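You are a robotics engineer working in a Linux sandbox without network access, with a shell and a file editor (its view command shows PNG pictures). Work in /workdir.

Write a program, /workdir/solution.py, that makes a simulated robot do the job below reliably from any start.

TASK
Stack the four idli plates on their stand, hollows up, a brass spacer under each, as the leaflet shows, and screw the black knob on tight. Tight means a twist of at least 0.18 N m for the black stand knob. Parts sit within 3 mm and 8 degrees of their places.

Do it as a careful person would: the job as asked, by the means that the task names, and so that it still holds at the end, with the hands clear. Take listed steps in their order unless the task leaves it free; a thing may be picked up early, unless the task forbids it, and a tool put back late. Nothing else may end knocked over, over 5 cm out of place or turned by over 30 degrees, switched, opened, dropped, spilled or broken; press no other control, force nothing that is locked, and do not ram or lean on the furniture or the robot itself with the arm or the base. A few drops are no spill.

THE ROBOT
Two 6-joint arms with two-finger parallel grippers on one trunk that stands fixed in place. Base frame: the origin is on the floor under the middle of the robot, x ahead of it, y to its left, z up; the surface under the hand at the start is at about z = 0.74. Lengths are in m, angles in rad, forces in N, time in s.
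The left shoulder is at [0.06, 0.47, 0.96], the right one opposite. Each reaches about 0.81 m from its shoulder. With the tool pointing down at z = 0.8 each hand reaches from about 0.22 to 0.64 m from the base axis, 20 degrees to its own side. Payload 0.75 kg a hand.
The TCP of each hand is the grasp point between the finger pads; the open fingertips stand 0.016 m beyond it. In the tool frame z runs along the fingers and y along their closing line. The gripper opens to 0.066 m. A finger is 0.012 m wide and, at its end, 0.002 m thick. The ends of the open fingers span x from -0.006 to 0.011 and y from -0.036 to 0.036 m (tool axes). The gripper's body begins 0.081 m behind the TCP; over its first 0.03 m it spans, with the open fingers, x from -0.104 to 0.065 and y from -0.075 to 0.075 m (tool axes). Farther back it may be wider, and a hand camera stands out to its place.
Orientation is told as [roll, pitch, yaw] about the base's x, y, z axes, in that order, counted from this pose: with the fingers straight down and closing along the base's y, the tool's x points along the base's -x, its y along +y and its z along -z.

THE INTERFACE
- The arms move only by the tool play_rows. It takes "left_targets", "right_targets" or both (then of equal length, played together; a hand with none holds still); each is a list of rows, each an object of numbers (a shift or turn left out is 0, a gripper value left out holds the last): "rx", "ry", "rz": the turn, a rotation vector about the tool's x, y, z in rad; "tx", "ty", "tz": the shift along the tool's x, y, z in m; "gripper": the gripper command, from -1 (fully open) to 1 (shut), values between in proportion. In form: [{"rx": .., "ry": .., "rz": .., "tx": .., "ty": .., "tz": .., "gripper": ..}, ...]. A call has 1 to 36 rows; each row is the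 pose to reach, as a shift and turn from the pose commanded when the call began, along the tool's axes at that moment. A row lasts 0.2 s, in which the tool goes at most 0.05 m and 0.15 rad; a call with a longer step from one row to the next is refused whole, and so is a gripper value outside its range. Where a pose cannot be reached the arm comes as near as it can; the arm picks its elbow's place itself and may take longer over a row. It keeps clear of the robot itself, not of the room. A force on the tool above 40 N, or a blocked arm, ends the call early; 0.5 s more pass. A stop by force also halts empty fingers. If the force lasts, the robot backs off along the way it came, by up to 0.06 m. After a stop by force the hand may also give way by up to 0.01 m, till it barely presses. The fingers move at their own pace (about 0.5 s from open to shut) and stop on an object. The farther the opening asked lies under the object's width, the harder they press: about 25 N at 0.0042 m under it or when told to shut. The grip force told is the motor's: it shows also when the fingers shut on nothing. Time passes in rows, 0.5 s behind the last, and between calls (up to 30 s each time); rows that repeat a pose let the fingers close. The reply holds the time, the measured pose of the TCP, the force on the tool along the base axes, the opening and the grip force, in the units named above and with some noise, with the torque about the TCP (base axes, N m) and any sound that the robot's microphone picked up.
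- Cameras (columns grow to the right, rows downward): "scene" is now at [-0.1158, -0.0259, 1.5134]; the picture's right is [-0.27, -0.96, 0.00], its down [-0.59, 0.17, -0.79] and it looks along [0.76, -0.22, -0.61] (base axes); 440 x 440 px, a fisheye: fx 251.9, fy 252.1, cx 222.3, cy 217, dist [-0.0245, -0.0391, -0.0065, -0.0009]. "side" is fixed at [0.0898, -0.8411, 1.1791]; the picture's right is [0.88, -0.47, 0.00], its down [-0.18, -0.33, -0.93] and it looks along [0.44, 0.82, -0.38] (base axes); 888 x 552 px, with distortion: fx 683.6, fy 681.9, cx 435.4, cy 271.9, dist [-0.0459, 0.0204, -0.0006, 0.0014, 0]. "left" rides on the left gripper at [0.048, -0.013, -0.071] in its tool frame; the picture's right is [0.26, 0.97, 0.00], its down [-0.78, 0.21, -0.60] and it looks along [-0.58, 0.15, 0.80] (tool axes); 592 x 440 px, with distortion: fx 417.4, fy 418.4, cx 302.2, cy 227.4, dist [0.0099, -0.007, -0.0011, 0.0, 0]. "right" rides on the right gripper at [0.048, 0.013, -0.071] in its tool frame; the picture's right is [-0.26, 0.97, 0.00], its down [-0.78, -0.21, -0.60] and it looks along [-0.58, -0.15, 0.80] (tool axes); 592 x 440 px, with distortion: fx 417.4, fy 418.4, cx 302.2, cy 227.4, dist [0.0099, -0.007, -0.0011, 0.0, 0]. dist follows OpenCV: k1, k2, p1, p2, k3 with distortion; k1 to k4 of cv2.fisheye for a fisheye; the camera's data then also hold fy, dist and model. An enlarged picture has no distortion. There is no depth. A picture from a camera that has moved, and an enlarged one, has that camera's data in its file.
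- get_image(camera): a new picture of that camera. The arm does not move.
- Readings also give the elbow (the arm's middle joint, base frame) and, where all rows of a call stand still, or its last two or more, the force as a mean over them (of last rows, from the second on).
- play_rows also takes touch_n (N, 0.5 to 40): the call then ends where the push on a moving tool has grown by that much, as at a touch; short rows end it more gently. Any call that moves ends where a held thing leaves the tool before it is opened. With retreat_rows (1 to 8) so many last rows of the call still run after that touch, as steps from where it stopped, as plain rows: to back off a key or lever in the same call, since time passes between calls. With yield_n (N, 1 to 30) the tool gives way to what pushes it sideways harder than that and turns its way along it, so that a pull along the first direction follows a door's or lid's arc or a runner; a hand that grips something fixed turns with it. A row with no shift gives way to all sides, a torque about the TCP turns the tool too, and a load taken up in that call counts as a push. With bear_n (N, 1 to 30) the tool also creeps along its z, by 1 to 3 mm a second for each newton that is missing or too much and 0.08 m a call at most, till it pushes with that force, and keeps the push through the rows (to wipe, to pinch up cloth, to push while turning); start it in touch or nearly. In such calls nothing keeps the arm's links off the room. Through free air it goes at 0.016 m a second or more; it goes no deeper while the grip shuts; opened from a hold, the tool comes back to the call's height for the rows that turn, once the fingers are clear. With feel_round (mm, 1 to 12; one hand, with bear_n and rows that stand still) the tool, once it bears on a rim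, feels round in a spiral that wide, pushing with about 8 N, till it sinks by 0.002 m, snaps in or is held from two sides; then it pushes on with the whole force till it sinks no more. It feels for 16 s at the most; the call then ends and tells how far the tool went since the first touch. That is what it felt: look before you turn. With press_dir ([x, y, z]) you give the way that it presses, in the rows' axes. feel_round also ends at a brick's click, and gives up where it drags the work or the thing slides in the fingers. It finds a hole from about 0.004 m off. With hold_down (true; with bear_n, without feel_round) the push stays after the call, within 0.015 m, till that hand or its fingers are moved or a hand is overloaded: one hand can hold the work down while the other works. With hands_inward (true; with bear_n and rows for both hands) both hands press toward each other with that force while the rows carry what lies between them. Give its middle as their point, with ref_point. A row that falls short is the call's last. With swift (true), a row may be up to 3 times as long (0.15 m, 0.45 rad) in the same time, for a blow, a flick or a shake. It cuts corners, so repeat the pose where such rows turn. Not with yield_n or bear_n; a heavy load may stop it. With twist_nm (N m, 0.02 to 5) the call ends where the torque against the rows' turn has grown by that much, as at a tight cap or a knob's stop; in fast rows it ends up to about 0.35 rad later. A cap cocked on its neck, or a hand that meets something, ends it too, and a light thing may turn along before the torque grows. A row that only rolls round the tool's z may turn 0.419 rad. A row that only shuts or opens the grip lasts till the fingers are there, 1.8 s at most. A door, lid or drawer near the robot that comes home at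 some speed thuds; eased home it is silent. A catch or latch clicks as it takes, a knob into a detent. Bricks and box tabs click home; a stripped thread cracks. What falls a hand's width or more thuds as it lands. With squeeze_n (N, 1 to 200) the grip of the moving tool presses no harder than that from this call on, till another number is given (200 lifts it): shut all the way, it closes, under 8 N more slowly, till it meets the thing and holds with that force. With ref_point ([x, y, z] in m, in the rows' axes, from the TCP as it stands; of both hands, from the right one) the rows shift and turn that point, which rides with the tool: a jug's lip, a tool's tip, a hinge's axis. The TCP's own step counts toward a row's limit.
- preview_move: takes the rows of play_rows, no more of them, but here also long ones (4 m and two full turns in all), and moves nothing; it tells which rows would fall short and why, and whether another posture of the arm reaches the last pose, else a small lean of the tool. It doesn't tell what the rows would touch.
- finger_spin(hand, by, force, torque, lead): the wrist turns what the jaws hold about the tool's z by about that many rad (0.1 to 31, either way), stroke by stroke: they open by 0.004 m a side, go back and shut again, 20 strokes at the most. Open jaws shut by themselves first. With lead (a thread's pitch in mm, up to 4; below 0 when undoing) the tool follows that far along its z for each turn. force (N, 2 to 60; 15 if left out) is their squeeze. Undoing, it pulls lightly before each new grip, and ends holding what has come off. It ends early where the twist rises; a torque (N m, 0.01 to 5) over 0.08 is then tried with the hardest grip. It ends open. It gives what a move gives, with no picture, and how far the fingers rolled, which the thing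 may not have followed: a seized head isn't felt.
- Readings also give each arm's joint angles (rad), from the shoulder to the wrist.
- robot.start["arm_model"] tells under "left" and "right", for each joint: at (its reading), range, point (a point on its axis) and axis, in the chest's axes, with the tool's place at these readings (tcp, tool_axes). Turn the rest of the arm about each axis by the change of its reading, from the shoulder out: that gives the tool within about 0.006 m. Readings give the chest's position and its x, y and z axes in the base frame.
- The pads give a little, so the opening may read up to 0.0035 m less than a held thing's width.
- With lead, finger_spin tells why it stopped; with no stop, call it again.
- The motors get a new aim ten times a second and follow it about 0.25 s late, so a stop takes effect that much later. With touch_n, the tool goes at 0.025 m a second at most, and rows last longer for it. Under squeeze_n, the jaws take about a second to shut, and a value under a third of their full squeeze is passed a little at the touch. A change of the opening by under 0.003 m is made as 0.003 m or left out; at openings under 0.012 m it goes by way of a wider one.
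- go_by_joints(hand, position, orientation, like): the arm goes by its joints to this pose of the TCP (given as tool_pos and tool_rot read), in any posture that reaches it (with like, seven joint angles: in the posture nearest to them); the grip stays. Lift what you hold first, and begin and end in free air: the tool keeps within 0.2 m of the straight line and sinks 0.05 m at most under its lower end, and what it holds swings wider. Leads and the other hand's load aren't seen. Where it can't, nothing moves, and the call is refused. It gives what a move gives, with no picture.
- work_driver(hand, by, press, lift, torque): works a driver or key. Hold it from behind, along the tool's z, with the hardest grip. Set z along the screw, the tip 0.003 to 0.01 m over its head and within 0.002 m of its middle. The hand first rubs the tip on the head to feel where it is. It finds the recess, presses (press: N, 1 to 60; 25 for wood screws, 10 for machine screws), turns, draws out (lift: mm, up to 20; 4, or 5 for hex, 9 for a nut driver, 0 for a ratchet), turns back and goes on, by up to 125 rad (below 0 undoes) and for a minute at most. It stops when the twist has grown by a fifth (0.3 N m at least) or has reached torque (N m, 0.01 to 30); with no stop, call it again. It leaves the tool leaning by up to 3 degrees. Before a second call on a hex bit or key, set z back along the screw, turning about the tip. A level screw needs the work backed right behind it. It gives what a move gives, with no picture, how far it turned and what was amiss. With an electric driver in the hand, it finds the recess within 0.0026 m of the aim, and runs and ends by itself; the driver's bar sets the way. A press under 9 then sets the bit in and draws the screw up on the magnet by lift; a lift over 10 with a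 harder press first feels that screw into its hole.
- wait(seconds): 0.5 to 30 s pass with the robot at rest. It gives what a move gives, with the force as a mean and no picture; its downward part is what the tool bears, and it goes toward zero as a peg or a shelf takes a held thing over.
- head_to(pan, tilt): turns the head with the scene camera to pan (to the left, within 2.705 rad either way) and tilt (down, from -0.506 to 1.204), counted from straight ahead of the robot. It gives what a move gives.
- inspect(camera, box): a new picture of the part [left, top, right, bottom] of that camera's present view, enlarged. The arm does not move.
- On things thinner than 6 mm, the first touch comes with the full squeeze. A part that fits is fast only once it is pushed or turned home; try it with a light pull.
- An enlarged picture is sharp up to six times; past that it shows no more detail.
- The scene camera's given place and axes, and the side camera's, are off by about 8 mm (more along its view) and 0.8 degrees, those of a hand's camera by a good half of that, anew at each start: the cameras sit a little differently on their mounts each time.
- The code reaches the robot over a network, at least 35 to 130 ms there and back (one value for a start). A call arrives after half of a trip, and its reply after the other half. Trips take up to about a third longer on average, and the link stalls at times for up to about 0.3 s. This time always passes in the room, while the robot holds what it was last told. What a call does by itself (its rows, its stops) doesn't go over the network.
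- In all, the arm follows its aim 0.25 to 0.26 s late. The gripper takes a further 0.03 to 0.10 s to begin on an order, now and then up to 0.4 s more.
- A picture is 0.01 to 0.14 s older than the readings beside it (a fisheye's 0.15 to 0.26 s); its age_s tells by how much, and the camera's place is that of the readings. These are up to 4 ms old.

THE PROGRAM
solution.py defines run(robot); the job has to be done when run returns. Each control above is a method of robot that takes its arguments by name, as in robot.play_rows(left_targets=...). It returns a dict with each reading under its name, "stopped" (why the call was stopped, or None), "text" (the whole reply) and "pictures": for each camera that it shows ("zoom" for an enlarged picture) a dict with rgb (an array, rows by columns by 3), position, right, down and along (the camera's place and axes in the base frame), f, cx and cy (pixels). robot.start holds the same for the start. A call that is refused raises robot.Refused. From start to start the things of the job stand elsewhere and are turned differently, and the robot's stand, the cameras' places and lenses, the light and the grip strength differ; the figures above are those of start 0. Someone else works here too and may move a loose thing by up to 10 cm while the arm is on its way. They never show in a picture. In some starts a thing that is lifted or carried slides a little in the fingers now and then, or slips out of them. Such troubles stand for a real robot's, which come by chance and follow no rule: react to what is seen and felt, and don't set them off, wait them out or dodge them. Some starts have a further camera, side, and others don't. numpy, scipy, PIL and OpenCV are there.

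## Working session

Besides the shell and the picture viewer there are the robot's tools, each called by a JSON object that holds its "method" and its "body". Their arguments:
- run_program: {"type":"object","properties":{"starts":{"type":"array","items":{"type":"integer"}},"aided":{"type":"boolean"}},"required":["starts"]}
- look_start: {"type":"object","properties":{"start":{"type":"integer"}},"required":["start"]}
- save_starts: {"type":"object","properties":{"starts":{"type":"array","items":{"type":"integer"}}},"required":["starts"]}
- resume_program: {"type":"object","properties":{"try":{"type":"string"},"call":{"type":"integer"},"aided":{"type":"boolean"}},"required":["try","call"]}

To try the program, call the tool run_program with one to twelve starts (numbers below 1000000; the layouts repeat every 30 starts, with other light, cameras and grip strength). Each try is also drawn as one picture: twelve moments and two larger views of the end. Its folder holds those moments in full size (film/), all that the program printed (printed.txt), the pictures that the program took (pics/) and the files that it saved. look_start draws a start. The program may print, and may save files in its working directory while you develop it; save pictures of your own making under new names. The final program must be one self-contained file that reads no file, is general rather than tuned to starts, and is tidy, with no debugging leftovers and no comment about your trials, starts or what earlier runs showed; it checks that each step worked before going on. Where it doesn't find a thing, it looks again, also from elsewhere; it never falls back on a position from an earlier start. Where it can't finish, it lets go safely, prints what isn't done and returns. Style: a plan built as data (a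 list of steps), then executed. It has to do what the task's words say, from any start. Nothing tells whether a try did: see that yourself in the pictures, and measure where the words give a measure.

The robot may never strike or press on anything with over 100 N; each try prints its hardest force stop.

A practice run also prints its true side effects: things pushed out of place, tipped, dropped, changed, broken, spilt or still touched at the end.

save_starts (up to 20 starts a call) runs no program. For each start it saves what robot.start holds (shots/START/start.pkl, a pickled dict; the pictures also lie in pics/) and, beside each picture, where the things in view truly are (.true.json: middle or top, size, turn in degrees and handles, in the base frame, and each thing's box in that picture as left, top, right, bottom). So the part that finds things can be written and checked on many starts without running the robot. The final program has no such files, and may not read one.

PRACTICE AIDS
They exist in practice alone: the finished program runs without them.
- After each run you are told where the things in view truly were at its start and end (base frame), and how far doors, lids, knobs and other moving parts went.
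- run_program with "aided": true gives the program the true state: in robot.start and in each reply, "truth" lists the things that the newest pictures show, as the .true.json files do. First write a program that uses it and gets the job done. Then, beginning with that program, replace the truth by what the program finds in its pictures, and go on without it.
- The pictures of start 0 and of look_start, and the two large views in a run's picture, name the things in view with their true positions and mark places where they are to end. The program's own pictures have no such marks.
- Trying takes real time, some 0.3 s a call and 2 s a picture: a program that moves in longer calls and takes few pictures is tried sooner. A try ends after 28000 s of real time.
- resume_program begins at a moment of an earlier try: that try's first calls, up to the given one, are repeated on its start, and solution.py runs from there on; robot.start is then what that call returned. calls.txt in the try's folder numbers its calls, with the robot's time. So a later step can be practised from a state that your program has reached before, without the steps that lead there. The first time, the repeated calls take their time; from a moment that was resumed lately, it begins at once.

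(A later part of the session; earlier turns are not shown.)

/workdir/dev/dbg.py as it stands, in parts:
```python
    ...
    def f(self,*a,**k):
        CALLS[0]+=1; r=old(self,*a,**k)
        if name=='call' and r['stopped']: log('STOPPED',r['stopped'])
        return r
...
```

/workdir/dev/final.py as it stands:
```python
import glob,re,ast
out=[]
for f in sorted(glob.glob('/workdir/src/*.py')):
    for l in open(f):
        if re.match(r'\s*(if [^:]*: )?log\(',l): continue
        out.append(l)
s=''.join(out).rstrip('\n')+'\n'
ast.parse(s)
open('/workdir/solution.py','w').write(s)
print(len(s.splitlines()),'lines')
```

{"method": "run_program", "body": {"starts": [59,89,119,149,179], "aided": true}}

```text
start 59: the program ran to its end; ended at 162 s after 249 calls; force stops 0; side effects: none; picture: runs/077_start59/film.png
truly, at the start (base frame, m): idli stand foot middle [0.474, -0.07, 0.83], turned -22.0 degrees; brass spacer middle [0.336, 0.135, 0.751], turned -91.0 degrees; idli plate middle [0.378, 0.271, 0.755], turned -91.0 degrees; brass spacer middle [0.346, -0.265, 0.751], turned -92.0 degrees; idli plate middle [0.379, -0.404, 0.755], turned -67.0 degrees; brass spacer middle [0.396, 0.134, 0.751], turned -91.0 degrees; idli plate middle [0.551, 0.196, 0.755], turned -41.0 degrees; brass spacer middle [0.405, -0.268, 0.751], turned -92.0 degrees; idli plate middle [0.556, -0.339, 0.755], turned -17.0 degrees; black stand knob middle [0.523, -0.568, 0.754], turned -29.0 degrees; green drying tray middle [0.463, 0.227, 0.746], turned -91.0 degrees; orange drying tray middle [0.467, -0.365, 0.746], turned -92.0 degrees
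truly, at the end (base frame, m): idli stand foot middle [0.474, -0.07, 0.83], turned -22.0 degrees; brass spacer middle [0.336, 0.135, 0.751], turned -91.0 degrees; idli plate middle [0.378, 0.271, 0.755], turned -91.0 degrees; brass spacer middle [0.346, -0.266, 0.751], turned -92.0 degrees; idli plate middle [0.379, -0.404, 0.755], turned -67.0 degrees; brass spacer middle [0.396, 0.134, 0.751], turned -91.0 degrees; idli plate middle [0.551, 0.196, 0.755], turned -41.0 degrees; brass spacer middle [0.406, -0.268, 0.751], turned -92.0 degrees; idli plate middle [0.556, -0.339, 0.755], turned -17.0 degrees; black stand knob middle [0.451, -0.309, 0.758], turned -145.0 degrees; orange drying tray middle [0.467, -0.365, 0.746], turned -92.0 degrees; green drying tray middle [0.463, 0.227, 0.746], turned -91.0 degrees
Trouble in the step "take the knob": the knob does not stand where it seemed to

start 89: the program ran to its end; ended at 139 s after 186 calls; force stops 0; side effects: none; picture: runs/077_start89/film.png
truly, at the start (base frame, m): idli stand foot middle [0.474, -0.07, 0.83], turned -22.0 degrees; brass spacer middle [0.336, 0.135, 0.751], turned -91.0 degrees; idli plate middle [0.378, 0.271, 0.755], turned -91.0 degrees; brass spacer middle [0.346, -0.265, 0.751], turned -92.0 degrees; idli plate middle [0.379, -0.404, 0.755], turned -67.0 degrees; brass spacer middle [0.396, 0.134, 0.751], turned -91.0 degrees; idli plate middle [0.551, 0.196, 0.755], turned -41.0 degrees; brass spacer middle [0.405, -0.268, 0.751], turned -92.0 degrees; idli plate middle [0.556, -0.339, 0.755], turned -17.0 degrees; black stand knob middle [0.523, -0.568, 0.754], turned -29.0 degrees; orange drying tray middle [0.467, -0.365, 0.746], turned -92.0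 degrees; green drying tray middle [0.463, 0.227, 0.746], turned -91.0 degrees
truly, at the end (base frame, m): idli stand foot middle [0.474, -0.07, 0.83], turned -22.0 degrees; brass spacer middle [0.336, 0.135, 0.751], turned -91.0 degrees; idli plate middle [0.378, 0.271, 0.755], turned -91.0 degrees; brass spacer middle [0.346, -0.265, 0.751], turned -92.0 degrees; idli plate middle [0.379, -0.404, 0.755], turned -67.0 degrees; brass spacer middle [0.396, 0.134, 0.751], turned -91.0 degrees; idli plate middle [0.551, 0.196, 0.755], turned -41.0 degrees; brass spacer middle [0.405, -0.268, 0.751], turned -92.0 degrees; idli plate middle [0.556, -0.339, 0.755], turned -17.0 degrees; black stand knob middle [0.387, -0.56, 0.754], turned 115.0 degrees; orange drying tray middle [0.467, -0.365, 0.746], turned -92.0 degrees; green drying tray middle [0.463, 0.227, 0.746], turned -91.0 degrees
Trouble in the step "take the knob": the knob does not stand where it seemed to

start 119: the program ran to its end; ended at 156 s after 186 calls; force stops 0; side effects: none; picture: runs/077_start119/film.png
truly, at the start (base frame, m): idli stand foot middle [0.474, -0.07, 0.83], turned -22.0 degrees; brass spacer middle [0.336, 0.135, 0.751], turned -91.0 degrees; idli plate middle [0.378, 0.271, 0.755], turned -91.0 degrees; brass spacer middle [0.346, -0.265, 0.751], turned -92.0 degrees; idli plate middle [0.379, -0.404, 0.755], turned -67.0 degrees; brass spacer middle [0.396, 0.134, 0.751], turned -91.0 degrees; idli plate middle [0.551, 0.196, 0.755], turned -41.0 degrees; brass spacer middle [0.405, -0.268, 0.751], turned -92.0 degrees; idli plate middle [0.556, -0.339, 0.755], turned -17.0 degrees; black stand knob middle [0.523, -0.568, 0.754], turned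 -29.0 degrees; orange drying tray middle [0.467, -0.365, 0.746], turned -92.0 degrees; green drying tray middle [0.463, 0.227, 0.746], turned -91.0 degrees
truly, at the end (base frame, m): idli stand foot middle [0.474, -0.07, 0.83], turned -22.0 degrees; brass spacer middle [0.336, 0.135, 0.751], turned -91.0 degrees; idli plate middle [0.378, 0.271, 0.755], turned -91.0 degrees; brass spacer middle [0.346, -0.265, 0.751], turned -92.0 degrees; idli plate middle [0.379, -0.404, 0.755], turned -67.0 degrees; brass spacer middle [0.396, 0.134, 0.751], turned -91.0 degrees; idli plate middle [0.551, 0.196, 0.755], turned -41.0 degrees; brass spacer middle [0.405, -0.268, 0.751], turned -92.0 degrees; idli plate middle [0.556, -0.339, 0.755], turned -17.0 degrees; black stand knob middle [0.379, -0.558, 0.754], turned 116.0 degrees; orange drying tray middle [0.467, -0.365, 0.746], turned -92.0 degrees; green drying tray middle [0.463, 0.227, 0.746], turned -91.0 degrees
Trouble in the step "take the knob": the knob does not stand where it seemed to

start 149: the program ran to its end; ended at 183 s after 226 calls; force stops 0; side effects: none; picture: runs/077_start149/film.png
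truly, at the start (base frame, m): idli stand foot middle [0.474, -0.07, 0.83], turned -21.0 degrees; brass spacer middle [0.336, 0.135, 0.751], turned -91.0 degrees; idli plate middle [0.378, 0.271, 0.755], turned -91.0 degrees; brass spacer middle [0.346, -0.265, 0.751], turned -92.0 degrees; idli plate middle [0.379, -0.404, 0.755], turned -67.0 degrees; brass spacer middle [0.396, 0.134, 0.751], turned -91.0 degrees; idli plate middle [0.551, 0.196, 0.755], turned -41.0 degrees; brass spacer middle [0.406, -0.268, 0.751], turned -92.0 degrees; idli plate middle [0.556, -0.339, 0.755], turned -17.0 degrees; black stand knob middle [0.524, -0.568, 0.754], turned -29.0 degrees; green drying tray middle [0.463, 0.228, 0.746], turned -91.0 degrees; orange drying tray middle [0.467, -0.365, 0.746], turned -92.0 degrees
truly, at the end (base frame, m): idli stand foot middle [0.474, -0.07, 0.83], turned -21.0 degrees; brass spacer middle [0.336, 0.135, 0.751], turned -91.0 degrees; idli plate middle [0.378, 0.271, 0.755], turned -91.0 degrees; brass spacer middle [0.346, -0.265, 0.751], turned -92.0 degrees; idli plate middle [0.379, -0.404, 0.755], turned -67.0 degrees; brass spacer middle [0.396, 0.134, 0.751], turned -91.0 degrees; idli plate middle [0.551, 0.196, 0.755], turned -41.0 degrees; brass spacer middle [0.406, -0.268, 0.751], turned -92.0 degrees; idli plate middle [0.556, -0.339, 0.755], turned -17.0 degrees; black stand knob middle [0.441, -0.31, 0.758], turned 153.0 degrees; orange drying tray middle [0.467, -0.365, 0.746], turned -92.0 degrees; green drying tray middle [0.463, 0.228, 0.746], turned -91.0 degrees
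Trouble in the step "take the knob": the knob does not stand where it seemed to

start 179: the program ran to its end; ended at 183 s after 222 calls; force stops 0; side effects: none; picture: runs/077_start179/film.png
truly, at the start (base frame, m): idli stand foot middle [0.474, -0.07, 0.83], turned -21.0 degrees; brass spacer middle [0.336, 0.135, 0.751], turned -91.0 degrees; idli plate middle [0.378, 0.271, 0.755], turned -91.0 degrees; brass spacer middle [0.346, -0.265, 0.751], turned -92.0 degrees; idli plate middle [0.379, -0.404, 0.755], turned -67.0 degrees; brass spacer middle [0.396, 0.134, 0.751], turned -91.0 degrees; idli plate middle [0.551, 0.196, 0.755], turned -41.0 degrees; brass spacer middle [0.406, -0.268, 0.751], turned -92.0 degrees; idli plate middle [0.556, -0.339, 0.755], turned -17.0 degrees; black stand knob middle [0.524, -0.568, 0.754], turned -29.0 degrees; orange drying tray middle [0.467, -0.365, 0.746], turned -92.0 degrees; green drying tray middle [0.463, 0.228, 0.746], turned -91.0 degrees
truly, at the end (base frame, m): idli stand foot middle [0.474, -0.07, 0.83], turned -21.0 degrees; brass spacer middle [0.336, 0.135, 0.751], turned -91.0 degrees; idli plate middle [0.378, 0.271, 0.755], turned -91.0 degrees; brass spacer middle [0.346, -0.265, 0.751], turned -92.0 degrees; idli plate middle [0.379, -0.404, 0.755], turned -67.0 degrees; brass spacer middle [0.396, 0.134, 0.751], turned -91.0 degrees; idli plate middle [0.551, 0.196, 0.755], turned -41.0 degrees; brass spacer middle [0.406, -0.268, 0.751], turned -92.0 degrees; idli plate middle [0.556, -0.339, 0.755], turned -17.0 degrees; black stand knob middle [0.309, -0.171, 0.754], turned -156.0 degrees; orange drying tray middle [0.467, -0.365, 0.746], turned -92.0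 degrees; green drying tray middle [0.463, 0.228, 0.746], turned -91.0 degrees
```

```bash
cd /workdir; for s in 59 89 119 149 179; do echo == $s; grep -E "looked over|across|spot|TROUBLE|PICKED|look knob|END" runs/077_start$s/log.txt | cut -c1-130; done
```

```text
== 59
59 look knob [ 14.1 -12.2 -14.7] [-0.01 -0.02] 0.5156
61 look knob [ 11.2 -12.2  -3.2] [-0.01  0.02] 0.125
61 TROUBLE take the knob the knob does not stand where it seemed to 
94 looked over [ 523.  -569.2  755.2] 180 141.3 0.55445945
94 across 18.19 45 23.37
100 spot [ 510. -460.  740.] 0.040716242 0.4106 1.57 -38 96.7
138 looked over [ 508.2 -473.5  760.5] 96.17 -89.06 0.41710854
138 across 4.113 38 -90.47
144 spot [ 450. -310.  740.] 0.029421505 0.491 2.4 45 13.21
233 look knob [-0.5 -0.4 -0.5] [-0.01 -0.02] 0.8594
241 PICKED
249 END [('d knob', [0.451, -0.309, 0.758], 0, -145.0)]
== 89
54 look knob [ 14.7 -12.9 -16.7] [ 0.01 -0.03] 0.4844
56 look knob [ 14.1 -12.1  -7.6] [0.01 0.01] 0.25
56 TROUBLE take the knob the knob does not stand where it seemed to 
89 looked over [ 523.4 -569.9  755. ] 180 83.79 0.63264203
89 across 18.2 45 -24.04
100 spot [ 450. -570.  740.] 0.0525 0.1343 1.57 -38 96.66
138 looked over [ 447.5 -583.   756.5] 97.39 -105.3 0.527055
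138 across 4.328 38 -91.08
147 spot [ 390. -560.  740.] 0.044999998 0.1079 2.4 45 14.43
172 look knob [ 2.4 -2.3 -2.7] [-0.01  0.01] 0.9531
178 PICKED
186 END [('d knob', [0.387, -0.56, 0.754], 0, 115.0)]
== 119
54 look knob [ 14.3 -12.4 -15.2] [0.03 0.05] 0.3438
56 look knob [  8.8 -13.2  -0.3] [0.   0.01] 0.1875
56 TROUBLE take the knob the knob does not stand where it seemed to 
89 looked over [ 522.7 -568.3  754.8] 180 -111.6 0.6306286
89 across 18.25 45 -29.64
103 spot [ 450. -570.  740.] 0.05125 0.1105 1.57 -38 96.99
141 looked over [ 447.8 -583.1  756.8] 98.54 -104 0.52928495
141 across 4.518 38 -89.8
147 spot [ 380. -560.  740.] 0.04625 0.07644 2.4 45 15.52
172 look knob [ 2.8 -2.6 -2.6] [ 0.01 -0.  ] 0.9375
178 PICKED
186 END [('d knob', [0.379, -0.558, 0.754], 0, 116.0)]
== 149
90 look knob [ 14.  -13.5 -12.8] [ 0.01 -0.03] 0.5312
92 look knob [ 10.5 -13.7   0.1] [-0.01  0.  ] 0.1562
92 TROUBLE take the knob the knob does not stand where it seemed to 
125 looked over [ 522.7 -567.1  755.2] 180 83.79 0.5595382
125 across 18.2 45 -24.34
134 spot [ 510. -460.  740.] 0.0417208 0.4342 1.57 -38 96.89
172 looked over [ 510.3 -475.7  760.7] 96.76 -88.77 0.4465921
172 across 4.211 38 -89.87
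178 spot [ 440. -310.  740.] 0.02853178 0.5156 2.4 45 13.56
204 look knob [-0.5  0.4  1.2] [-0.01 -0.  ] 0.8281
218 PICKED
226 END [('d knob', [0.441, -0.31, 0.758], 0, 153.0)]
== 179
72 looked over [ 523.  -569.3  755. ] 180 83.79 0.5874684
72 across 18.2 45 -24.1
82 spot [ 510. -460.  740.] 0.040253103 0.4535 1.57 -38 96.98
120 looked over [ 508.7 -472.5  760.2] 95.2 -87.47 0.42241034
120 across 3.931 38 -88.99
130 spot [ 450. -310.  740.] 0.02971216 0.4843 2.4 45 12.18
169 looked over [ 453.4 -311.9  759. ] 1.36 116.7 0.6109286
169 across 0.2002 10.41 -15.13
182 spot [ 310. -170.  740.] 0.04625 0.4217 0 -11.02 0
207 look knob [ 3.1 -0.5 -4.6] [-0.02 -0.  ] 0.8281
214 PICKED
222 END [('d knob', [0.309, -0.171, 0.754], 0, -156.0)]
```

```bash
cd /workdir && python3 dev/final.py && cp -r src /tmp/src_078 && grep -nE "log\(|truth|pickle|open\(|traceback|mm\(|dg\(" solution.py | grep -v "np.log" ; awk 'length>130{print FILENAME": "FNR}' solution.py; python3 -m pyflakes solution.py 2>&1 | head; sed -n 1,40p solution.py; diff /tmp/solution_075.py solution.py | wc -l; cp solution.py /tmp/solution_078.py
```

```text
1992 lines
python3.13: No module named pyflakes
"""Stacks four idli plates on their stand, a brass spacer under each, and screws the knob tight.

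The head's camera finds the parts, and the hands' cameras guide each grip and each landing on the rod.
The steps are listed in PLAN, at the end. Each one checks its own result; after trouble the robot sets
down what it holds, looks the table over again and starts that step afresh.
"""
import itertools
import math

import cv2
import numpy as np
from scipy.ndimage import gaussian_filter1d
from scipy.spatial.transform import Rotation

# ---------------------------------------------------------------- geometry

UP = np.array([0.0, 0.0, 1.0])
LEVEL = np.eye(3)
THIRD = 2 * math.pi / 3
DEG = math.pi / 180


class Trouble(Exception):
    """A step did not work out."""


def unit(v):
    return np.asarray(v, float) / np.linalg.norm(v)


def wrap(angle, period=2 * math.pi):
    return (angle + period / 2) % period - period / 2


def flat(v):
    return np.array([v[0], v[1], 0.0])


def toward(azimuth):
    return np.array([math.cos(azimuth), math.sin(azimuth), 0.0])
34
```

{"method": "run_program", "body": {"starts": [181,182,183,184,185,187,188,189,190,191,208,239]}}

```text
start 181: the program ran to its end; ended at 676 s after 563 calls; force stops 0; side effects: none; picture: runs/078_start181/film.png
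truly, at the start (base frame, m): idli stand foot middle [0.356, 0.02, 0.83], turned 163.0 degrees; brass spacer middle [0.301, 0.22, 0.751], turned -84.0 degrees; idli plate middle [0.327, 0.36, 0.755], turned -84.0 degrees; brass spacer middle [0.295, -0.225, 0.751], turned -90.0 degrees; idli plate middle [0.334, -0.362, 0.755], turned -65.0 degrees; brass spacer middle [0.361, 0.226, 0.751], turned -84.0 degrees; idli plate middle [0.507, 0.306, 0.755], turned -34.0 degrees; brass spacer middle [0.332, -0.22, 0.751], turned 58.0 degrees; idli plate middle [0.508, -0.29, 0.755], turned -15.0 degrees; black stand knob middle [0.489, -0.478, 0.754], turned -61.0 degrees; orange drying tray middle [0.42, -0.32, 0.746], turned -90.0 degrees; idli stand leaflet middle [0.73, -0.02, 0.873], turned -90.0 degrees; green drying tray middle [0.416, 0.327, 0.746], turned -84.0 degrees
truly, at the end (base frame, m): idli stand foot middle [0.328, -0.02, 0.83], turned -11.0 degrees; brass spacer middle [0.329, -0.02, 0.839], turned 140.0 degrees; idli plate middle [0.328, -0.02, 0.858], turned 84.0 degrees; brass spacer middle [0.329, -0.019, 0.763], turned 156.0 degrees; idli plate middle [0.328, -0.019, 0.782], turned -155.0 degrees; brass spacer middle [0.329, -0.02, 0.877], turned 124.0 degrees; idli plate middle [0.328, -0.02, 0.896], turned 143.0 degrees; brass spacer middle [0.329, -0.019, 0.801], turned -54.0 degrees; idli plate middle [0.329, -0.02, 0.82], turned 144.0 degrees; black stand knob middle [0.328, -0.02, 0.922], turned -115.0 degrees; green drying tray middle [0.416, 0.327, 0.746], turned -84.0 degrees; orange drying tray middle [0.42, -0.32, 0.746], turned -90.0 degrees; yellow napkin middle [0.611, -0.61, 0.746], its own corners [[0.536, -0.608, 0.741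], [0.434, -0.704, 0.742], [0.621, -0.548, 0.742], [0.805, -0.543, 0.749]], 54% lying open
The knob is tight: the wrist read 0.38 N m.
Done.

start 182: the program ran to its end; ended at 621 s after 560 calls; force stops 0; side effects: none; picture: runs/078_start182/film.png
truly, at the start (base frame, m): idli stand foot middle [0.358, 0.027, 0.83], turned 172.0 degrees; brass spacer middle [0.282, 0.197, 0.751], turned -91.0 degrees; idli plate middle [0.324, 0.334, 0.755], turned -91.0 degrees; brass spacer middle [0.374, -0.217, 0.751], turned -22.0 degrees; idli plate middle [0.332, -0.351, 0.755], turned -64.0 degrees; brass spacer middle [0.342, 0.196, 0.751], turned -91.0 degrees; idli plate middle [0.513, 0.252, 0.755], turned -5.0 degrees; brass spacer middle [0.332, -0.218, 0.751], turned -33.0 degrees; idli plate middle [0.505, -0.275, 0.755], turned -14.0 degrees; black stand knob middle [0.475, -0.403, 0.758], turned -89.0 degrees; green drying tray middle [0.409, 0.29, 0.746], turned -91.0 degrees; orange drying tray middle [0.417, -0.307, 0.746], turned -89.0 degrees; idli stand leaflet middle [0.732, -0.093, 0.873], turned -91.0 degrees
truly, at the end (base frame, m): idli stand foot middle [0.31, -0.018, 0.83], turned 74.0 degrees; brass spacer middle [0.31, -0.018, 0.839], turned -149.0 degrees; idli plate middle [0.31, -0.019, 0.858], turned 164.0 degrees; brass spacer middle [0.311, -0.019, 0.801], turned -54.0 degrees; idli plate middle [0.31, -0.018, 0.782], turned -75.0 degrees; brass spacer middle [0.31, -0.019, 0.877], turned -156.0 degrees; idli plate middle [0.31, -0.019, 0.896], turned -137.0 degrees; brass spacer middle [0.31, -0.018, 0.763], turned -63.0 degrees; idli plate middle [0.311, -0.019, 0.82], turned -136.0 degrees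; black stand knob middle [0.31, -0.018, 0.922], turned -59.0 degrees; orange drying tray middle [0.417, -0.307, 0.746], turned -89.0 degrees; green drying tray middle [0.409, 0.29, 0.746], turned -91.0 degrees; yellow napkin middle [0.611, -0.61, 0.746], its own corners [[0.536, -0.608, 0.741], [0.434, -0.704, 0.742], [0.621, -0.548, 0.742], [0.805, -0.543, 0.749]], 54% lying open
Trouble in the step "put spacer 2 on the rod": the spacer does not stand where it seemed to
The knob is tight: the wrist read 0.39 N m.
Done.

start 183: the program ran to its end; ended at 690 s after 599 calls; force stops 0; side effects: none; picture: runs/078_start183/film.png
truly, at the start (base frame, m): idli stand foot middle [0.425, 0.085, 0.83], turned 127.0 degrees; brass spacer middle [0.31, 0.305, 0.751], turned -89.0 degrees; idli plate middle [0.347, 0.442, 0.755], turned -89.0 degrees; brass spacer middle [0.295, -0.125, 0.751], turned -90.0 degrees; idli plate middle [0.334, -0.262, 0.755], turned -65.0 degrees; brass spacer middle [0.37, 0.306, 0.751], turned -89.0 degrees; idli plate middle [0.543, 0.433, 0.755], turned 107.0 degrees; brass spacer middle [0.344, -0.115, 0.751], turned 61.0 degrees; idli plate middle [0.508, -0.19, 0.755], turned -15.0 degrees; black stand knob middle [0.49, -0.375, 0.754], turned -170.0 degrees; green drying tray middle [0.433, 0.402, 0.746], turned -89.0 degrees; orange drying tray middle [0.42, -0.22, 0.746], turned -90.0 degrees
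truly, at the end (base frame, m): idli stand foot middle [0.285, -0.012, 0.83], turned -13.0 degrees; brass spacer middle [0.285, -0.012, 0.839], turned 150.0 degrees; idli plate middle [0.284, -0.011, 0.858], turned 109.0 degrees; brass spacer middle [0.284, -0.012, 0.763], turned 174.0 degrees; idli plate middle [0.284, -0.012, 0.782], turned -131.0 degrees; brass spacer middle [0.285, -0.012, 0.877], turned 144.0 degrees; idli plate middle [0.285, -0.012, 0.896], turned -71.0 degrees; brass spacer middle [0.285, -0.011, 0.801], turned -104.0 degrees; idli plate middle [0.285, -0.012, 0.82], turned -72.0 degrees; black stand knob middle [0.285, -0.012, 0.922], turned 168.0 degrees; green drying tray middle [0.433, 0.402, 0.746], turned -89.0 degrees; orange drying tray middle [0.42, -0.22, 0.746], turned -90.0 degrees; yellow napkin middle [0.611, -0.509, 0.746], its own corners [[0.537, -0.508, 0.741], [0.434, -0.604, 0.742], [0.621, -0.447, 0.742], [0.805, -0.443, 0.749]], 54% lying open
The knob is tight: the wrist read 0.38 N m.
Done.

start 184: the program ran to its end; ended at 661 s after 584 calls; force stops 0; side effects: none; picture: runs/078_start184/film.png
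truly, at the start (base frame, m): idli stand foot middle [0.52, -0.128, 0.83], turned 126.0 degrees; brass spacer middle [0.381, 0.08, 0.751], turned -89.0 degrees; idli plate middle [0.417, 0.218, 0.755], turned -89.0 degrees; brass spacer middle [0.392, -0.312, 0.751], turned -92.0 degrees; idli plate middle [0.426, -0.45, 0.755], turned -67.0 degrees; brass spacer middle [0.441, 0.082, 0.751], turned -89.0 degrees; idli plate middle [0.593, 0.149, 0.755], turned -39.0 degrees; brass spacer middle [0.452, -0.314, 0.751], turned -92.0 degrees; idli plate middle [0.602, -0.384, 0.755], turned -17.0 degrees; black stand knob middle [0.565, -0.511, 0.758], turned -92.0 degrees; green drying tray middle [0.504, 0.178, 0.746], turned -89.0 degrees; orange drying tray middle [0.513, -0.411, 0.746], turned -92.0 degrees
truly, at the end (base frame, m): idli stand foot middle [0.367, -0.04, 0.83], turned -127.0 degrees; brass spacer middle [0.368, -0.039, 0.839], turned 38.0 degrees; idli plate middle [0.367, -0.04, 0.858], turned 15.0 degrees; brass spacer middle [0.368, -0.04, 0.763], turned 91.0 degrees; idli plate middle [0.368, -0.04, 0.782], turned 136.0 degrees; brass spacer middle [0.367, -0.039, 0.877], turned 23.0 degrees; idli plate middle [0.367, -0.039, 0.896], turned 75.0 degrees; brass spacer middle [0.368, -0.039, 0.801], turned 87.0 degrees; idli plate middle [0.368, -0.039, 0.82], turned 75.0 degrees; black stand knob middle [0.367, -0.04, 0.922], turned 137.0 degrees; orange drying tray middle [0.513, -0.411, 0.746], turned -92.0 degrees; green drying tray middle [0.504, 0.178, 0.746], turned -89.0 degrees
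The knob is tight: the wrist read 0.37 N m.
Done.

start 185: the program ran to its end; ended at 621 s after 557 calls; force stops 0; side effects: none; picture: runs/078_start185/film.png
truly, at the start (base frame, m): idli stand foot middle [0.498, -0.015, 0.83], turned 161.0 degrees; brass spacer middle [0.295, 0.178, 0.751], turned -88.0 degrees; idli plate middle [0.328, 0.316, 0.755], turned -88.0 degrees; brass spacer middle [0.285, -0.228, 0.751], turned -91.0 degrees; idli plate middle [0.322, -0.366, 0.755], turned -66.0 degrees; brass spacer middle [0.355, 0.18, 0.751], turned -88.0 degrees; idli plate middle [0.577, 0.31, 0.756], turned 20.0 degrees; brass spacer middle [0.345, -0.229, 0.751], turned -91.0 degrees; idli plate middle [0.497, -0.296, 0.755], turned -16.0 degrees; black stand knob middle [0.463, -0.423, 0.758], turned -91.0 degrees; orange drying tray middle [0.409, -0.325, 0.746], turned -91.0 degrees; green drying tray middle [0.416, 0.278, 0.746], turned -88.0 degrees
truly, at the end (base frame, m): idli stand foot middle [0.36, -0.05, 0.83], turned -69.0 degrees; brass spacer middle [0.36, -0.049, 0.839], turned 86.0 degrees; idli plate middle [0.36, -0.049, 0.858], turned -97.0 degrees; brass spacer middle [0.36, -0.05, 0.763], turned 94.0 degrees; idli plate middle [0.359, -0.05, 0.782], turned 144.0 degrees; brass spacer middle [0.36, -0.049, 0.877], turned 65.0 degrees; idli plate middle [0.36, -0.05, 0.896], turned 83.0 degrees; brass spacer middle [0.361, -0.05, 0.801], turned 90.0 degrees; idli plate middle [0.36, -0.05, 0.82], turned 84.0 degrees; black stand knob middle [0.36, -0.05, 0.922], turned 153.0 degrees; orange drying tray middle [0.409, -0.325, 0.746], turned -91.0 degrees; green drying tray middle [0.415, 0.278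, 0.746], turned -87.0 degrees; yellow napkin middle [0.611, -0.61, 0.746], its own corners [[0.536, -0.608, 0.741], [0.434, -0.704, 0.742], [0.621, -0.548, 0.742], [0.805, -0.543, 0.749]], 54% lying open
The knob is tight: the wrist read 0.38 N m.
Done.

start 187: the program ran to its end; ended at 670 s after 620 calls; force stops 0; side effects: none; picture: runs/078_start187/film.png
truly, at the start (base frame, m): idli stand foot middle [0.569, -0.093, 0.83], turned 173.0 degrees; brass spacer middle [0.325, 0.152, 0.751], turned -90.0 degrees; idli plate middle [0.365, 0.289, 0.755], turned -90.0 degrees; brass spacer middle [0.341, -0.265, 0.751], turned -89.0 degrees; idli plate middle [0.381, -0.402, 0.755], turned -64.0 degrees; brass spacer middle [0.385, 0.152, 0.751], turned -90.0 degrees; idli plate middle [0.538, 0.216, 0.755], turned -40.0 degrees; brass spacer middle [0.401, -0.264, 0.751], turned -89.0 degrees; idli plate middle [0.554, -0.327, 0.755], turned -14.0 degrees; black stand knob middle [0.523, -0.456, 0.758], turned -89.0 degrees; orange drying tray middle [0.467, -0.359, 0.746], turned -89.0 degrees; green drying tray middle [0.45, 0.247, 0.746], turned -90.0 degrees
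truly, at the end (base frame, m): idli stand foot middle [0.379, -0.055, 0.83], turned 36.0 degrees; brass spacer middle [0.378, -0.055, 0.839], turned -178.0 degrees; idli plate middle [0.379, -0.055, 0.858], turned 9.0 degrees; brass spacer middle [0.379, -0.055, 0.763], turned -155.0 degrees; idli plate middle [0.379, -0.055, 0.782], turned -110.0 degrees; brass spacer middle [0.379, -0.055, 0.877], turned 157.0 degrees; idli plate middle [0.379, -0.055, 0.896], turned -171.0 degrees; brass spacer middle [0.378, -0.055, 0.801], turned -166.0 degrees; idli plate middle [0.378, -0.055, 0.82], turned -170.0 degrees; black stand knob middle [0.379, -0.055, 0.922], turned -112.0 degrees; orange drying tray middle [0.467, -0.358, 0.746], turned -89.0 degrees; green drying tray middle [0.45, 0.247, 0.746], turned -90.0 degrees
The knob is tight: the wrist read 0.38 N m.
Done.

start 188: the program ran to its end; ended at 589 s after 529 calls; force stops 0; side effects: none; picture: runs/078_start188/film.png
truly, at the start (base frame, m): idli stand foot middle [0.465, -0.01, 0.83], turned 145.0 degrees; brass spacer middle [0.288, 0.204, 0.751], turned -93.0 degrees; idli plate middle [0.334, 0.339, 0.755], turned -93.0 degrees; brass spacer middle [0.295, -0.225, 0.751], turned -90.0 degrees; idli plate middle [0.334, -0.362, 0.755], turned -65.0 degrees; brass spacer middle [0.348, 0.201, 0.751], turned -93.0 degrees; idli plate middle [0.525, 0.234, 0.756], turned 4.0 degrees; brass spacer middle [0.355, -0.225, 0.751], turned -90.0 degrees; idli plate middle [0.508, -0.29, 0.755], turned -15.0 degrees; black stand knob middle [0.475, -0.418, 0.758], turned -90.0 degrees; orange drying tray middle [0.42, -0.32, 0.746], turned -90.0 degrees; green drying tray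 middle [0.418, 0.292, 0.746], turned -93.0 degrees; idli stand leaflet middle [0.729, 0.041, 0.873], turned -89.0 degrees
truly, at the end (base frame, m): idli stand foot middle [0.358, -0.046, 0.83], turned 6.0 degrees; brass spacer middle [0.358, -0.047, 0.839], turned 168.0 degrees; idli plate middle [0.358, -0.046, 0.858], turned -4.0 degrees; brass spacer middle [0.358, -0.046, 0.763], turned -173.0 degrees; idli plate middle [0.358, -0.046, 0.782], turned -123.0 degrees; brass spacer middle [0.358, -0.046, 0.877], turned 149.0 degrees; idli plate middle [0.358, -0.046, 0.896], turned 176.0 degrees; brass spacer middle [0.358, -0.046, 0.801], turned -177.0 degrees; idli plate middle [0.358, -0.046, 0.82], turned 177.0 degrees; black stand knob middle [0.358, -0.046, 0.922], turned -119.0 degrees; orange drying tray middle [0.42, -0.32, 0.746], turned -90.0 degrees; green drying tray middle [0.418, 0.292, 0.746], turned -93.0 degrees; yellow napkin middle [0.611, -0.61, 0.746], its own corners [[0.536, -0.608, 0.741], [0.434, -0.704, 0.742], [0.621, -0.548, 0.742], [0.805, -0.543, 0.749]], 54% lying open
The knob is tight: the wrist read 0.41 N m.
Done.

start 189: the program ran to its end; ended at 598 s after 514 calls; force stops 0; side effects: none; picture: runs/078_start189/film.png
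truly, at the start (base frame, m): idli stand foot middle [0.401, 0.101, 0.83], turned 48.0 degrees; brass spacer middle [0.292, 0.284, 0.751], turned -92.0 degrees; idli plate middle [0.335, 0.42, 0.755], turned -92.0 degrees; brass spacer middle [0.295, -0.175, 0.751], turned -90.0 degrees; idli plate middle [0.334, -0.312, 0.755], turned -65.0 degrees; brass spacer middle [0.352, 0.283, 0.751], turned -92.0 degrees; idli plate middle [0.523, 0.393, 0.755], turned 99.0 degrees; brass spacer middle [0.355, -0.175, 0.751], turned -90.0 degrees; idli plate middle [0.508, -0.24, 0.755], turned -15.0 degrees; black stand knob middle [0.475, -0.368, 0.758], turned -90.0 degrees; green drying tray middle [0.42, 0.375, 0.746], turned -92.0 degrees; orange drying tray middle [0.42, -0.27, 0.746], turned -90.0 degrees
truly, at the end (base frame, m): idli stand foot middle [0.326, -0.019, 0.83], turned -3.0 degrees; brass spacer middle [0.325, -0.019, 0.839], turned -134.0 degrees; idli plate middle [0.325, -0.019, 0.858], turned -157.0 degrees; brass spacer middle [0.326, -0.02, 0.763], turned -83.0 degrees; idli plate middle [0.326, -0.019, 0.782], turned -37.0 degrees; brass spacer middle [0.326, -0.019, 0.877], turned -121.0 degrees; idli plate middle [0.326, -0.019, 0.896], turned 22.0 degrees; brass spacer middle [0.326, -0.019, 0.801], turned -87.0 degrees; idli plate middle [0.326, -0.019, 0.82], turned 22.0 degrees; black stand knob middle [0.326, -0.019, 0.922], turned -29.0 degrees; green drying tray middle [0.42, 0.375, 0.746], turned -92.0 degrees; orange drying tray middle [0.42, -0.27, 0.746], turned -90.0 degrees; yellow napkin middle [0.611, -0.56, 0.746], its own corners [[0.536, -0.558, 0.741], [0.434, -0.654, 0.742], [0.621, -0.498, 0.742], [0.805, -0.493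, 0.749]], 54% lying open
The knob is tight: the wrist read 0.35 N m.
Done.

start 190: the program ran to its end; ended at 694 s after 622 calls; force stops 0; side effects: none; picture: runs/078_start190/film.png
truly, at the start (base frame, m): idli stand foot middle [0.475, -0.063, 0.83], turned 115.0 degrees; brass spacer middle [0.307, 0.161, 0.751], turned -91.0 degrees; idli plate middle [0.349, 0.298, 0.755], turned -91.0 degrees; brass spacer middle [0.292, -0.234, 0.751], turned -88.0 degrees; idli plate middle [0.337, -0.37, 0.755], turned -63.0 degrees; brass spacer middle [0.367, 0.16, 0.751], turned -91.0 degrees; idli plate middle [0.534, 0.316, 0.755], turned -100.0 degrees; brass spacer middle [0.352, -0.232, 0.751], turned -88.0 degrees; idli plate middle [0.508, -0.29, 0.755], turned -13.0 degrees; black stand knob middle [0.48, -0.419, 0.758], turned -88.0 degrees; orange drying tray middle [0.421, -0.324, 0.746], turned -88.0 degrees; green drying tray middle [0.434, 0.254, 0.746], turned -91.0 degrees; idli stand leaflet middle [0.732, -0.026, 0.873], turned -89.0 degrees
truly, at the end (base frame, m): idli stand foot middle [0.351, -0.042, 0.83], turned 9.0 degrees; brass spacer middle [0.351, -0.043, 0.839], turned -148.0 degrees; idli plate middle [0.351, -0.043, 0.858], turned 27.0 degrees; brass spacer middle [0.351, -0.042, 0.763], turned -147.0 degrees; idli plate middle [0.351, -0.043, 0.782], turned -94.0 degrees; brass spacer middle [0.351, -0.043, 0.877], turned 166.0 degrees; idli plate middle [0.351, -0.043, 0.896], turned 83.0 degrees; brass spacer middle [0.35, -0.042, 0.801], turned -142.0 degrees; idli plate middle [0.351, -0.042, 0.82], turned -34.0 degrees; black stand knob middle [0.351, -0.042, 0.922], turned -84.0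 degrees; orange drying tray middle [0.421, -0.324, 0.746], turned -88.0 degrees; green drying tray middle [0.434, 0.254, 0.746], turned -91.0 degrees; yellow napkin middle [0.611, -0.61, 0.746], its own corners [[0.536, -0.608, 0.741], [0.434, -0.704, 0.742], [0.621, -0.548, 0.742], [0.805, -0.543, 0.749]], 54% lying open
Trouble in the step "put spacer 4 on the rod": stopped in row 5 (left hand): the held thing left the tool; the commanded pose is now the measured one
The knob is tight: the wrist read 0.37 N m.
Done.

start 191: the program ran to its end; ended at 785 s after 708 calls; force stops 0; side effects: none; picture: runs/078_start191/film.png
truly, at the start (base frame, m): idli stand foot middle [0.521, 0.006, 0.83], turned -111.0 degrees; brass spacer middle [0.33, 0.234, 0.751], turned -89.0 degrees; idli plate middle [0.368, 0.372, 0.755], turned -89.0 degrees; brass spacer middle [0.352, -0.184, 0.751], turned -94.0 degrees; idli plate middle [0.381, -0.323, 0.755], turned -69.0 degrees; brass spacer middle [0.39, 0.235, 0.751], turned -89.0 degrees; idli plate middle [0.542, 0.302, 0.755], turned -39.0 degrees; brass spacer middle [0.412, -0.188, 0.751], turned -94.0 degrees; idli plate middle [0.56, -0.265, 0.755], turned -19.0 degrees; black stand knob middle [0.517, -0.39, 0.758], turned -94.0 degrees; orange drying tray middle [0.47, -0.288, 0.746], turned -94.0 degrees; green drying tray middle [0.454, 0.331, 0.746], turned -89.0 degrees
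truly, at the end (base frame, m): idli stand foot middle [0.354, -0.031, 0.83], turned -130.0 degrees; brass spacer middle [0.353, -0.032, 0.839], turned -75.0 degrees; idli plate middle [0.354, -0.032, 0.858], turned -29.0 degrees; brass spacer middle [0.353, -0.031, 0.763], turned -61.0 degrees; idli plate middle [0.353, -0.032, 0.782], turned -28.0 degrees; brass spacer middle [0.354, -0.032, 0.877], turned -99.0 degrees; idli plate middle [0.354, -0.032, 0.896], turned -89.0 degrees; brass spacer middle [0.353, -0.031, 0.801], turned -73.0 degrees; idli plate middle [0.354, -0.031, 0.82], turned 30.0 degrees; black stand knob middle [0.354, -0.031, 0.922], turned -3.0 degrees; green drying tray middle [0.454, 0.331, 0.746], turned -89.0 degrees; orange drying tray middle [0.47, -0.288, 0.746], turned -94.0 degrees
Trouble in the step "put plate 1 on the rod": stopped in row 5 (right hand): the held thing left the tool; the commanded pose is now the measured one
Trouble in the step "put spacer 2 on the rod": stopped in row 5 (right hand): the held thing left the tool; the commanded pose is now the measured one
The knob is tight: the wrist read 0.39 N m.
Done.

start 208: the program ran to its end; ended at 631 s after 542 calls; force stops 0; side effects: none; picture: runs/078_start208/film.png
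truly, at the start (base frame, m): idli stand foot middle [0.461, -0.036, 0.83], turned -159.0 degrees; brass spacer middle [0.288, 0.139, 0.751], turned -90.0 degrees; idli plate middle [0.326, 0.276, 0.755], turned -90.0 degrees; brass spacer middle [0.295, -0.275, 0.751], turned -90.0 degrees; idli plate middle [0.334, -0.412, 0.755], turned -65.0 degrees; brass spacer middle [0.348, 0.139, 0.751], turned -90.0 degrees; idli plate middle [0.501, 0.204, 0.755], turned -40.0 degrees; brass spacer middle [0.355, -0.275, 0.751], turned -90.0 degrees; idli plate middle [0.508, -0.34, 0.755], turned -15.0 degrees; black stand knob middle [0.476, -0.535, 0.754], turned 75.0 degrees; orange drying tray middle [0.42, -0.37, 0.746], turned -90.0 degrees; green drying tray middle [0.413, 0.234, 0.746], turned -90.0 degrees; idli stand leaflet middle [0.73, -0.07, 0.873], turned -90.0 degrees
truly, at the end (base frame, m): idli stand foot middle [0.363, -0.049, 0.83], turned 82.0 degrees; brass spacer middle [0.362, -0.05, 0.839], turned -174.0 degrees; idli plate middle [0.362, -0.049, 0.858], turned 28.0 degrees; brass spacer middle [0.363, -0.049, 0.763], turned -146.0 degrees; idli plate middle [0.362, -0.049, 0.782], turned -91.0 degrees; brass spacer middle [0.362, -0.049, 0.877], turned 179.0 degrees; idli plate middle [0.362, -0.049, 0.896], turned -153.0 degrees; brass spacer middle [0.362, -0.049, 0.801], turned -139.0 degrees; idli plate middle [0.362, -0.049, 0.82], turned -152.0 degrees; black stand knob middle [0.363, -0.049, 0.922], turned 81.0 degrees; orange drying tray middle [0.42, -0.37, 0.746], turned -90.0 degrees; green drying tray middle [0.413, 0.234, 0.746], turned -90.0 degrees; yellow napkin middle [0.611, -0.66, 0.746], its own corners [[0.536,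 -0.658, 0.741], [0.434, -0.754, 0.742], [0.621, -0.598, 0.742], [0.805, -0.593, 0.749]], 54% lying open
The knob is tight: the wrist read 0.41 N m.
Done.

start 239: the program ran to its end; ended at 755 s after 674 calls; force stops 0; side effects: none; picture: runs/078_start239/film.png
truly, at the start (base frame, m): idli stand foot middle [0.474, -0.07, 0.83], turned -21.0 degrees; brass spacer middle [0.336, 0.135, 0.751], turned -91.0 degrees; idli plate middle [0.378, 0.271, 0.755], turned -91.0 degrees; brass spacer middle [0.346, -0.265, 0.751], turned -92.0 degrees; idli plate middle [0.379, -0.404, 0.755], turned -67.0 degrees; brass spacer middle [0.396, 0.134, 0.751], turned -91.0 degrees; idli plate middle [0.551, 0.196, 0.755], turned -41.0 degrees; brass spacer middle [0.406, -0.268, 0.751], turned -92.0 degrees; idli plate middle [0.556, -0.339, 0.755], turned -17.0 degrees; black stand knob middle [0.524, -0.568, 0.754], turned -29.0 degrees; green drying tray middle [0.463, 0.228, 0.746], turned -91.0 degrees; orange drying tray middle [0.467, -0.365, 0.746], turned -92.0 degrees
truly, at the end (base frame, m): idli stand foot middle [0.362, -0.048, 0.83], turned -8.0 degrees; brass spacer middle [0.363, -0.048, 0.839], turned -47.0 degrees; idli plate middle [0.363, -0.048, 0.858], turned -79.0 degrees; brass spacer middle [0.362, -0.048, 0.763], turned -10.0 degrees; idli plate middle [0.362, -0.048, 0.782], turned 41.0 degrees; brass spacer middle [0.363, -0.048, 0.877], turned -64.0 degrees; idli plate middle [0.362, -0.048, 0.896], turned -19.0 degrees; brass spacer middle [0.362, -0.048, 0.801], turned -5.0 degrees; idli plate middle [0.363, -0.047, 0.82], turned -19.0 degrees; black stand knob middle [0.362, -0.048, 0.922], turned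 -107.0 degrees; orange drying tray middle [0.467, -0.365, 0.746], turned -92.0 degrees; green drying tray middle [0.463, 0.228, 0.746], turned -91.0 degrees
The knob is tight: the wrist read 0.38 N m.
Done.
```

```bash
cd /workdir && ls runs/078_start181 runs/078_start181/film && python3 - <<'E'
import cv2,glob,numpy as np
im=cv2.imread('runs/078_start181/film.png'); print(im.shape)
E
ls runs/078_start181/pics | tail -5; cmp solution.py runs/078_start239/solution.py && echo same
```

```text
runs/078_start181:
calls.txt
film
film.png
pics
printed.txt
solution.py

runs/078_start181/film:
00_0s.png
01_28s.png
02_46s.png
03_84s.png
04_122s.png
05_174s.png
06_215s.png
07_299s.png
08_415s.png
09_545s.png
10_606s.png
11_676s.png
(1000, 1280, 3)
589_zoom.png
609_zoom.json
609_zoom.png
610_zoom.json
610_zoom.png
same
```

View /workdir/runs/078_start191/film.png

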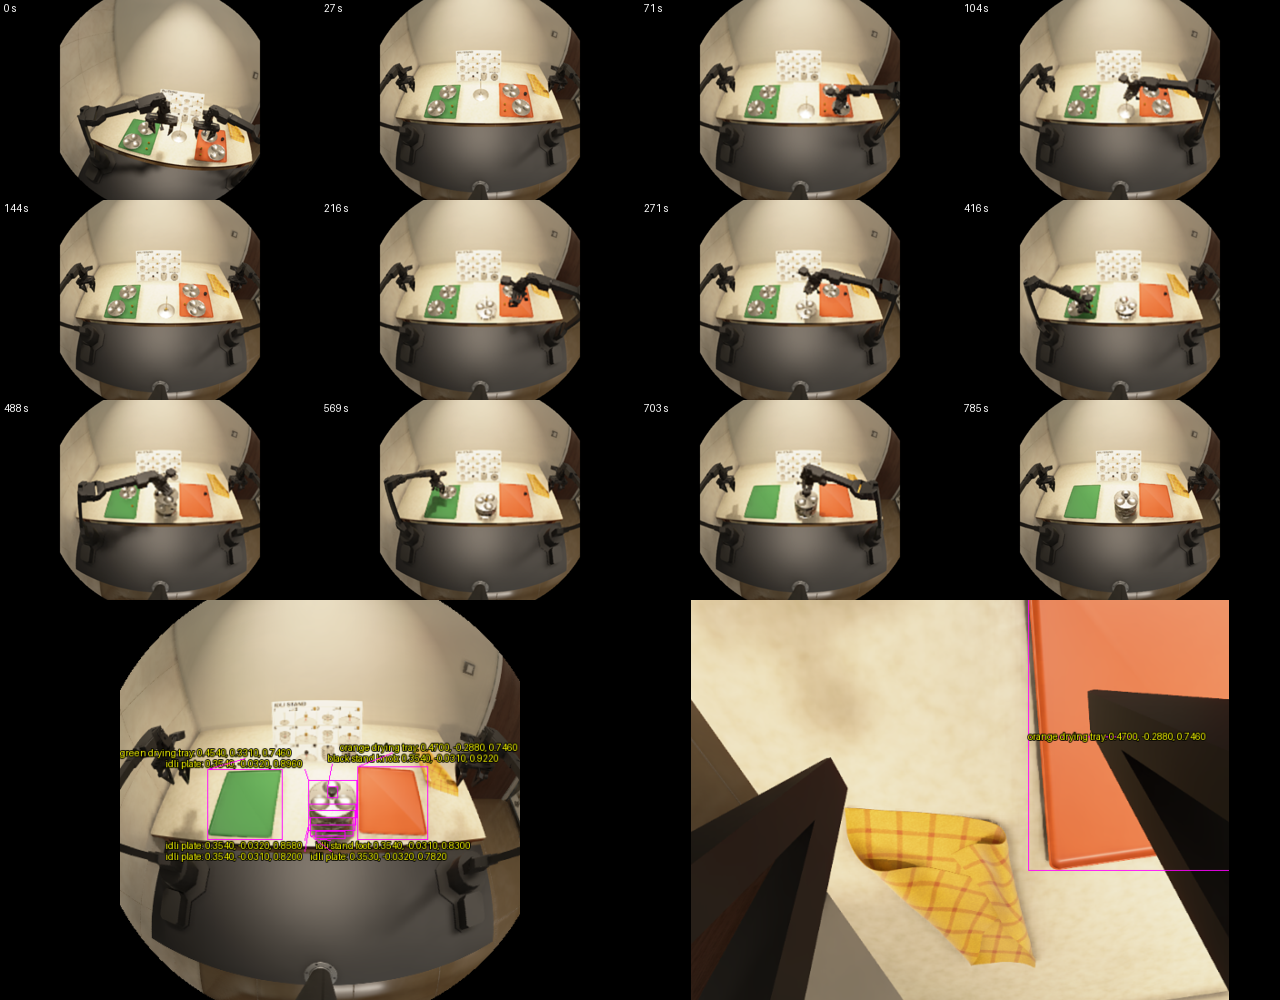

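```bash
cd /workdir && python3 - <<'E'
import cv2,glob,numpy as np,re
T=[]
for d in sorted(glob.glob('runs/078_start*')):
    P=sorted(glob.glob(d+'/pics/*_zoom.png'),key=lambda f:int(f.split('/')[-1].split('_')[0]))
    im=cv2.imread(P[-2]); h,w=im.shape[:2]; k=min(400/w,330/h); im=cv2.resize(im,None,fx=k,fy=k,interpolation=cv2.INTER_AREA)
    t=np.zeros((330,400,3),np.uint8); t[:im.shape[0],:im.shape[1]]=im
    cv2.putText(t,d[-3:],(5,22),0,0.7,(0,0,255),2); T.append(t)
cv2.imwrite('/tmp/ends078.png',np.vstack([np.hstack(T[i:i+4]) for i in (0,4,8)]))
E
```

```text
(no output)
```

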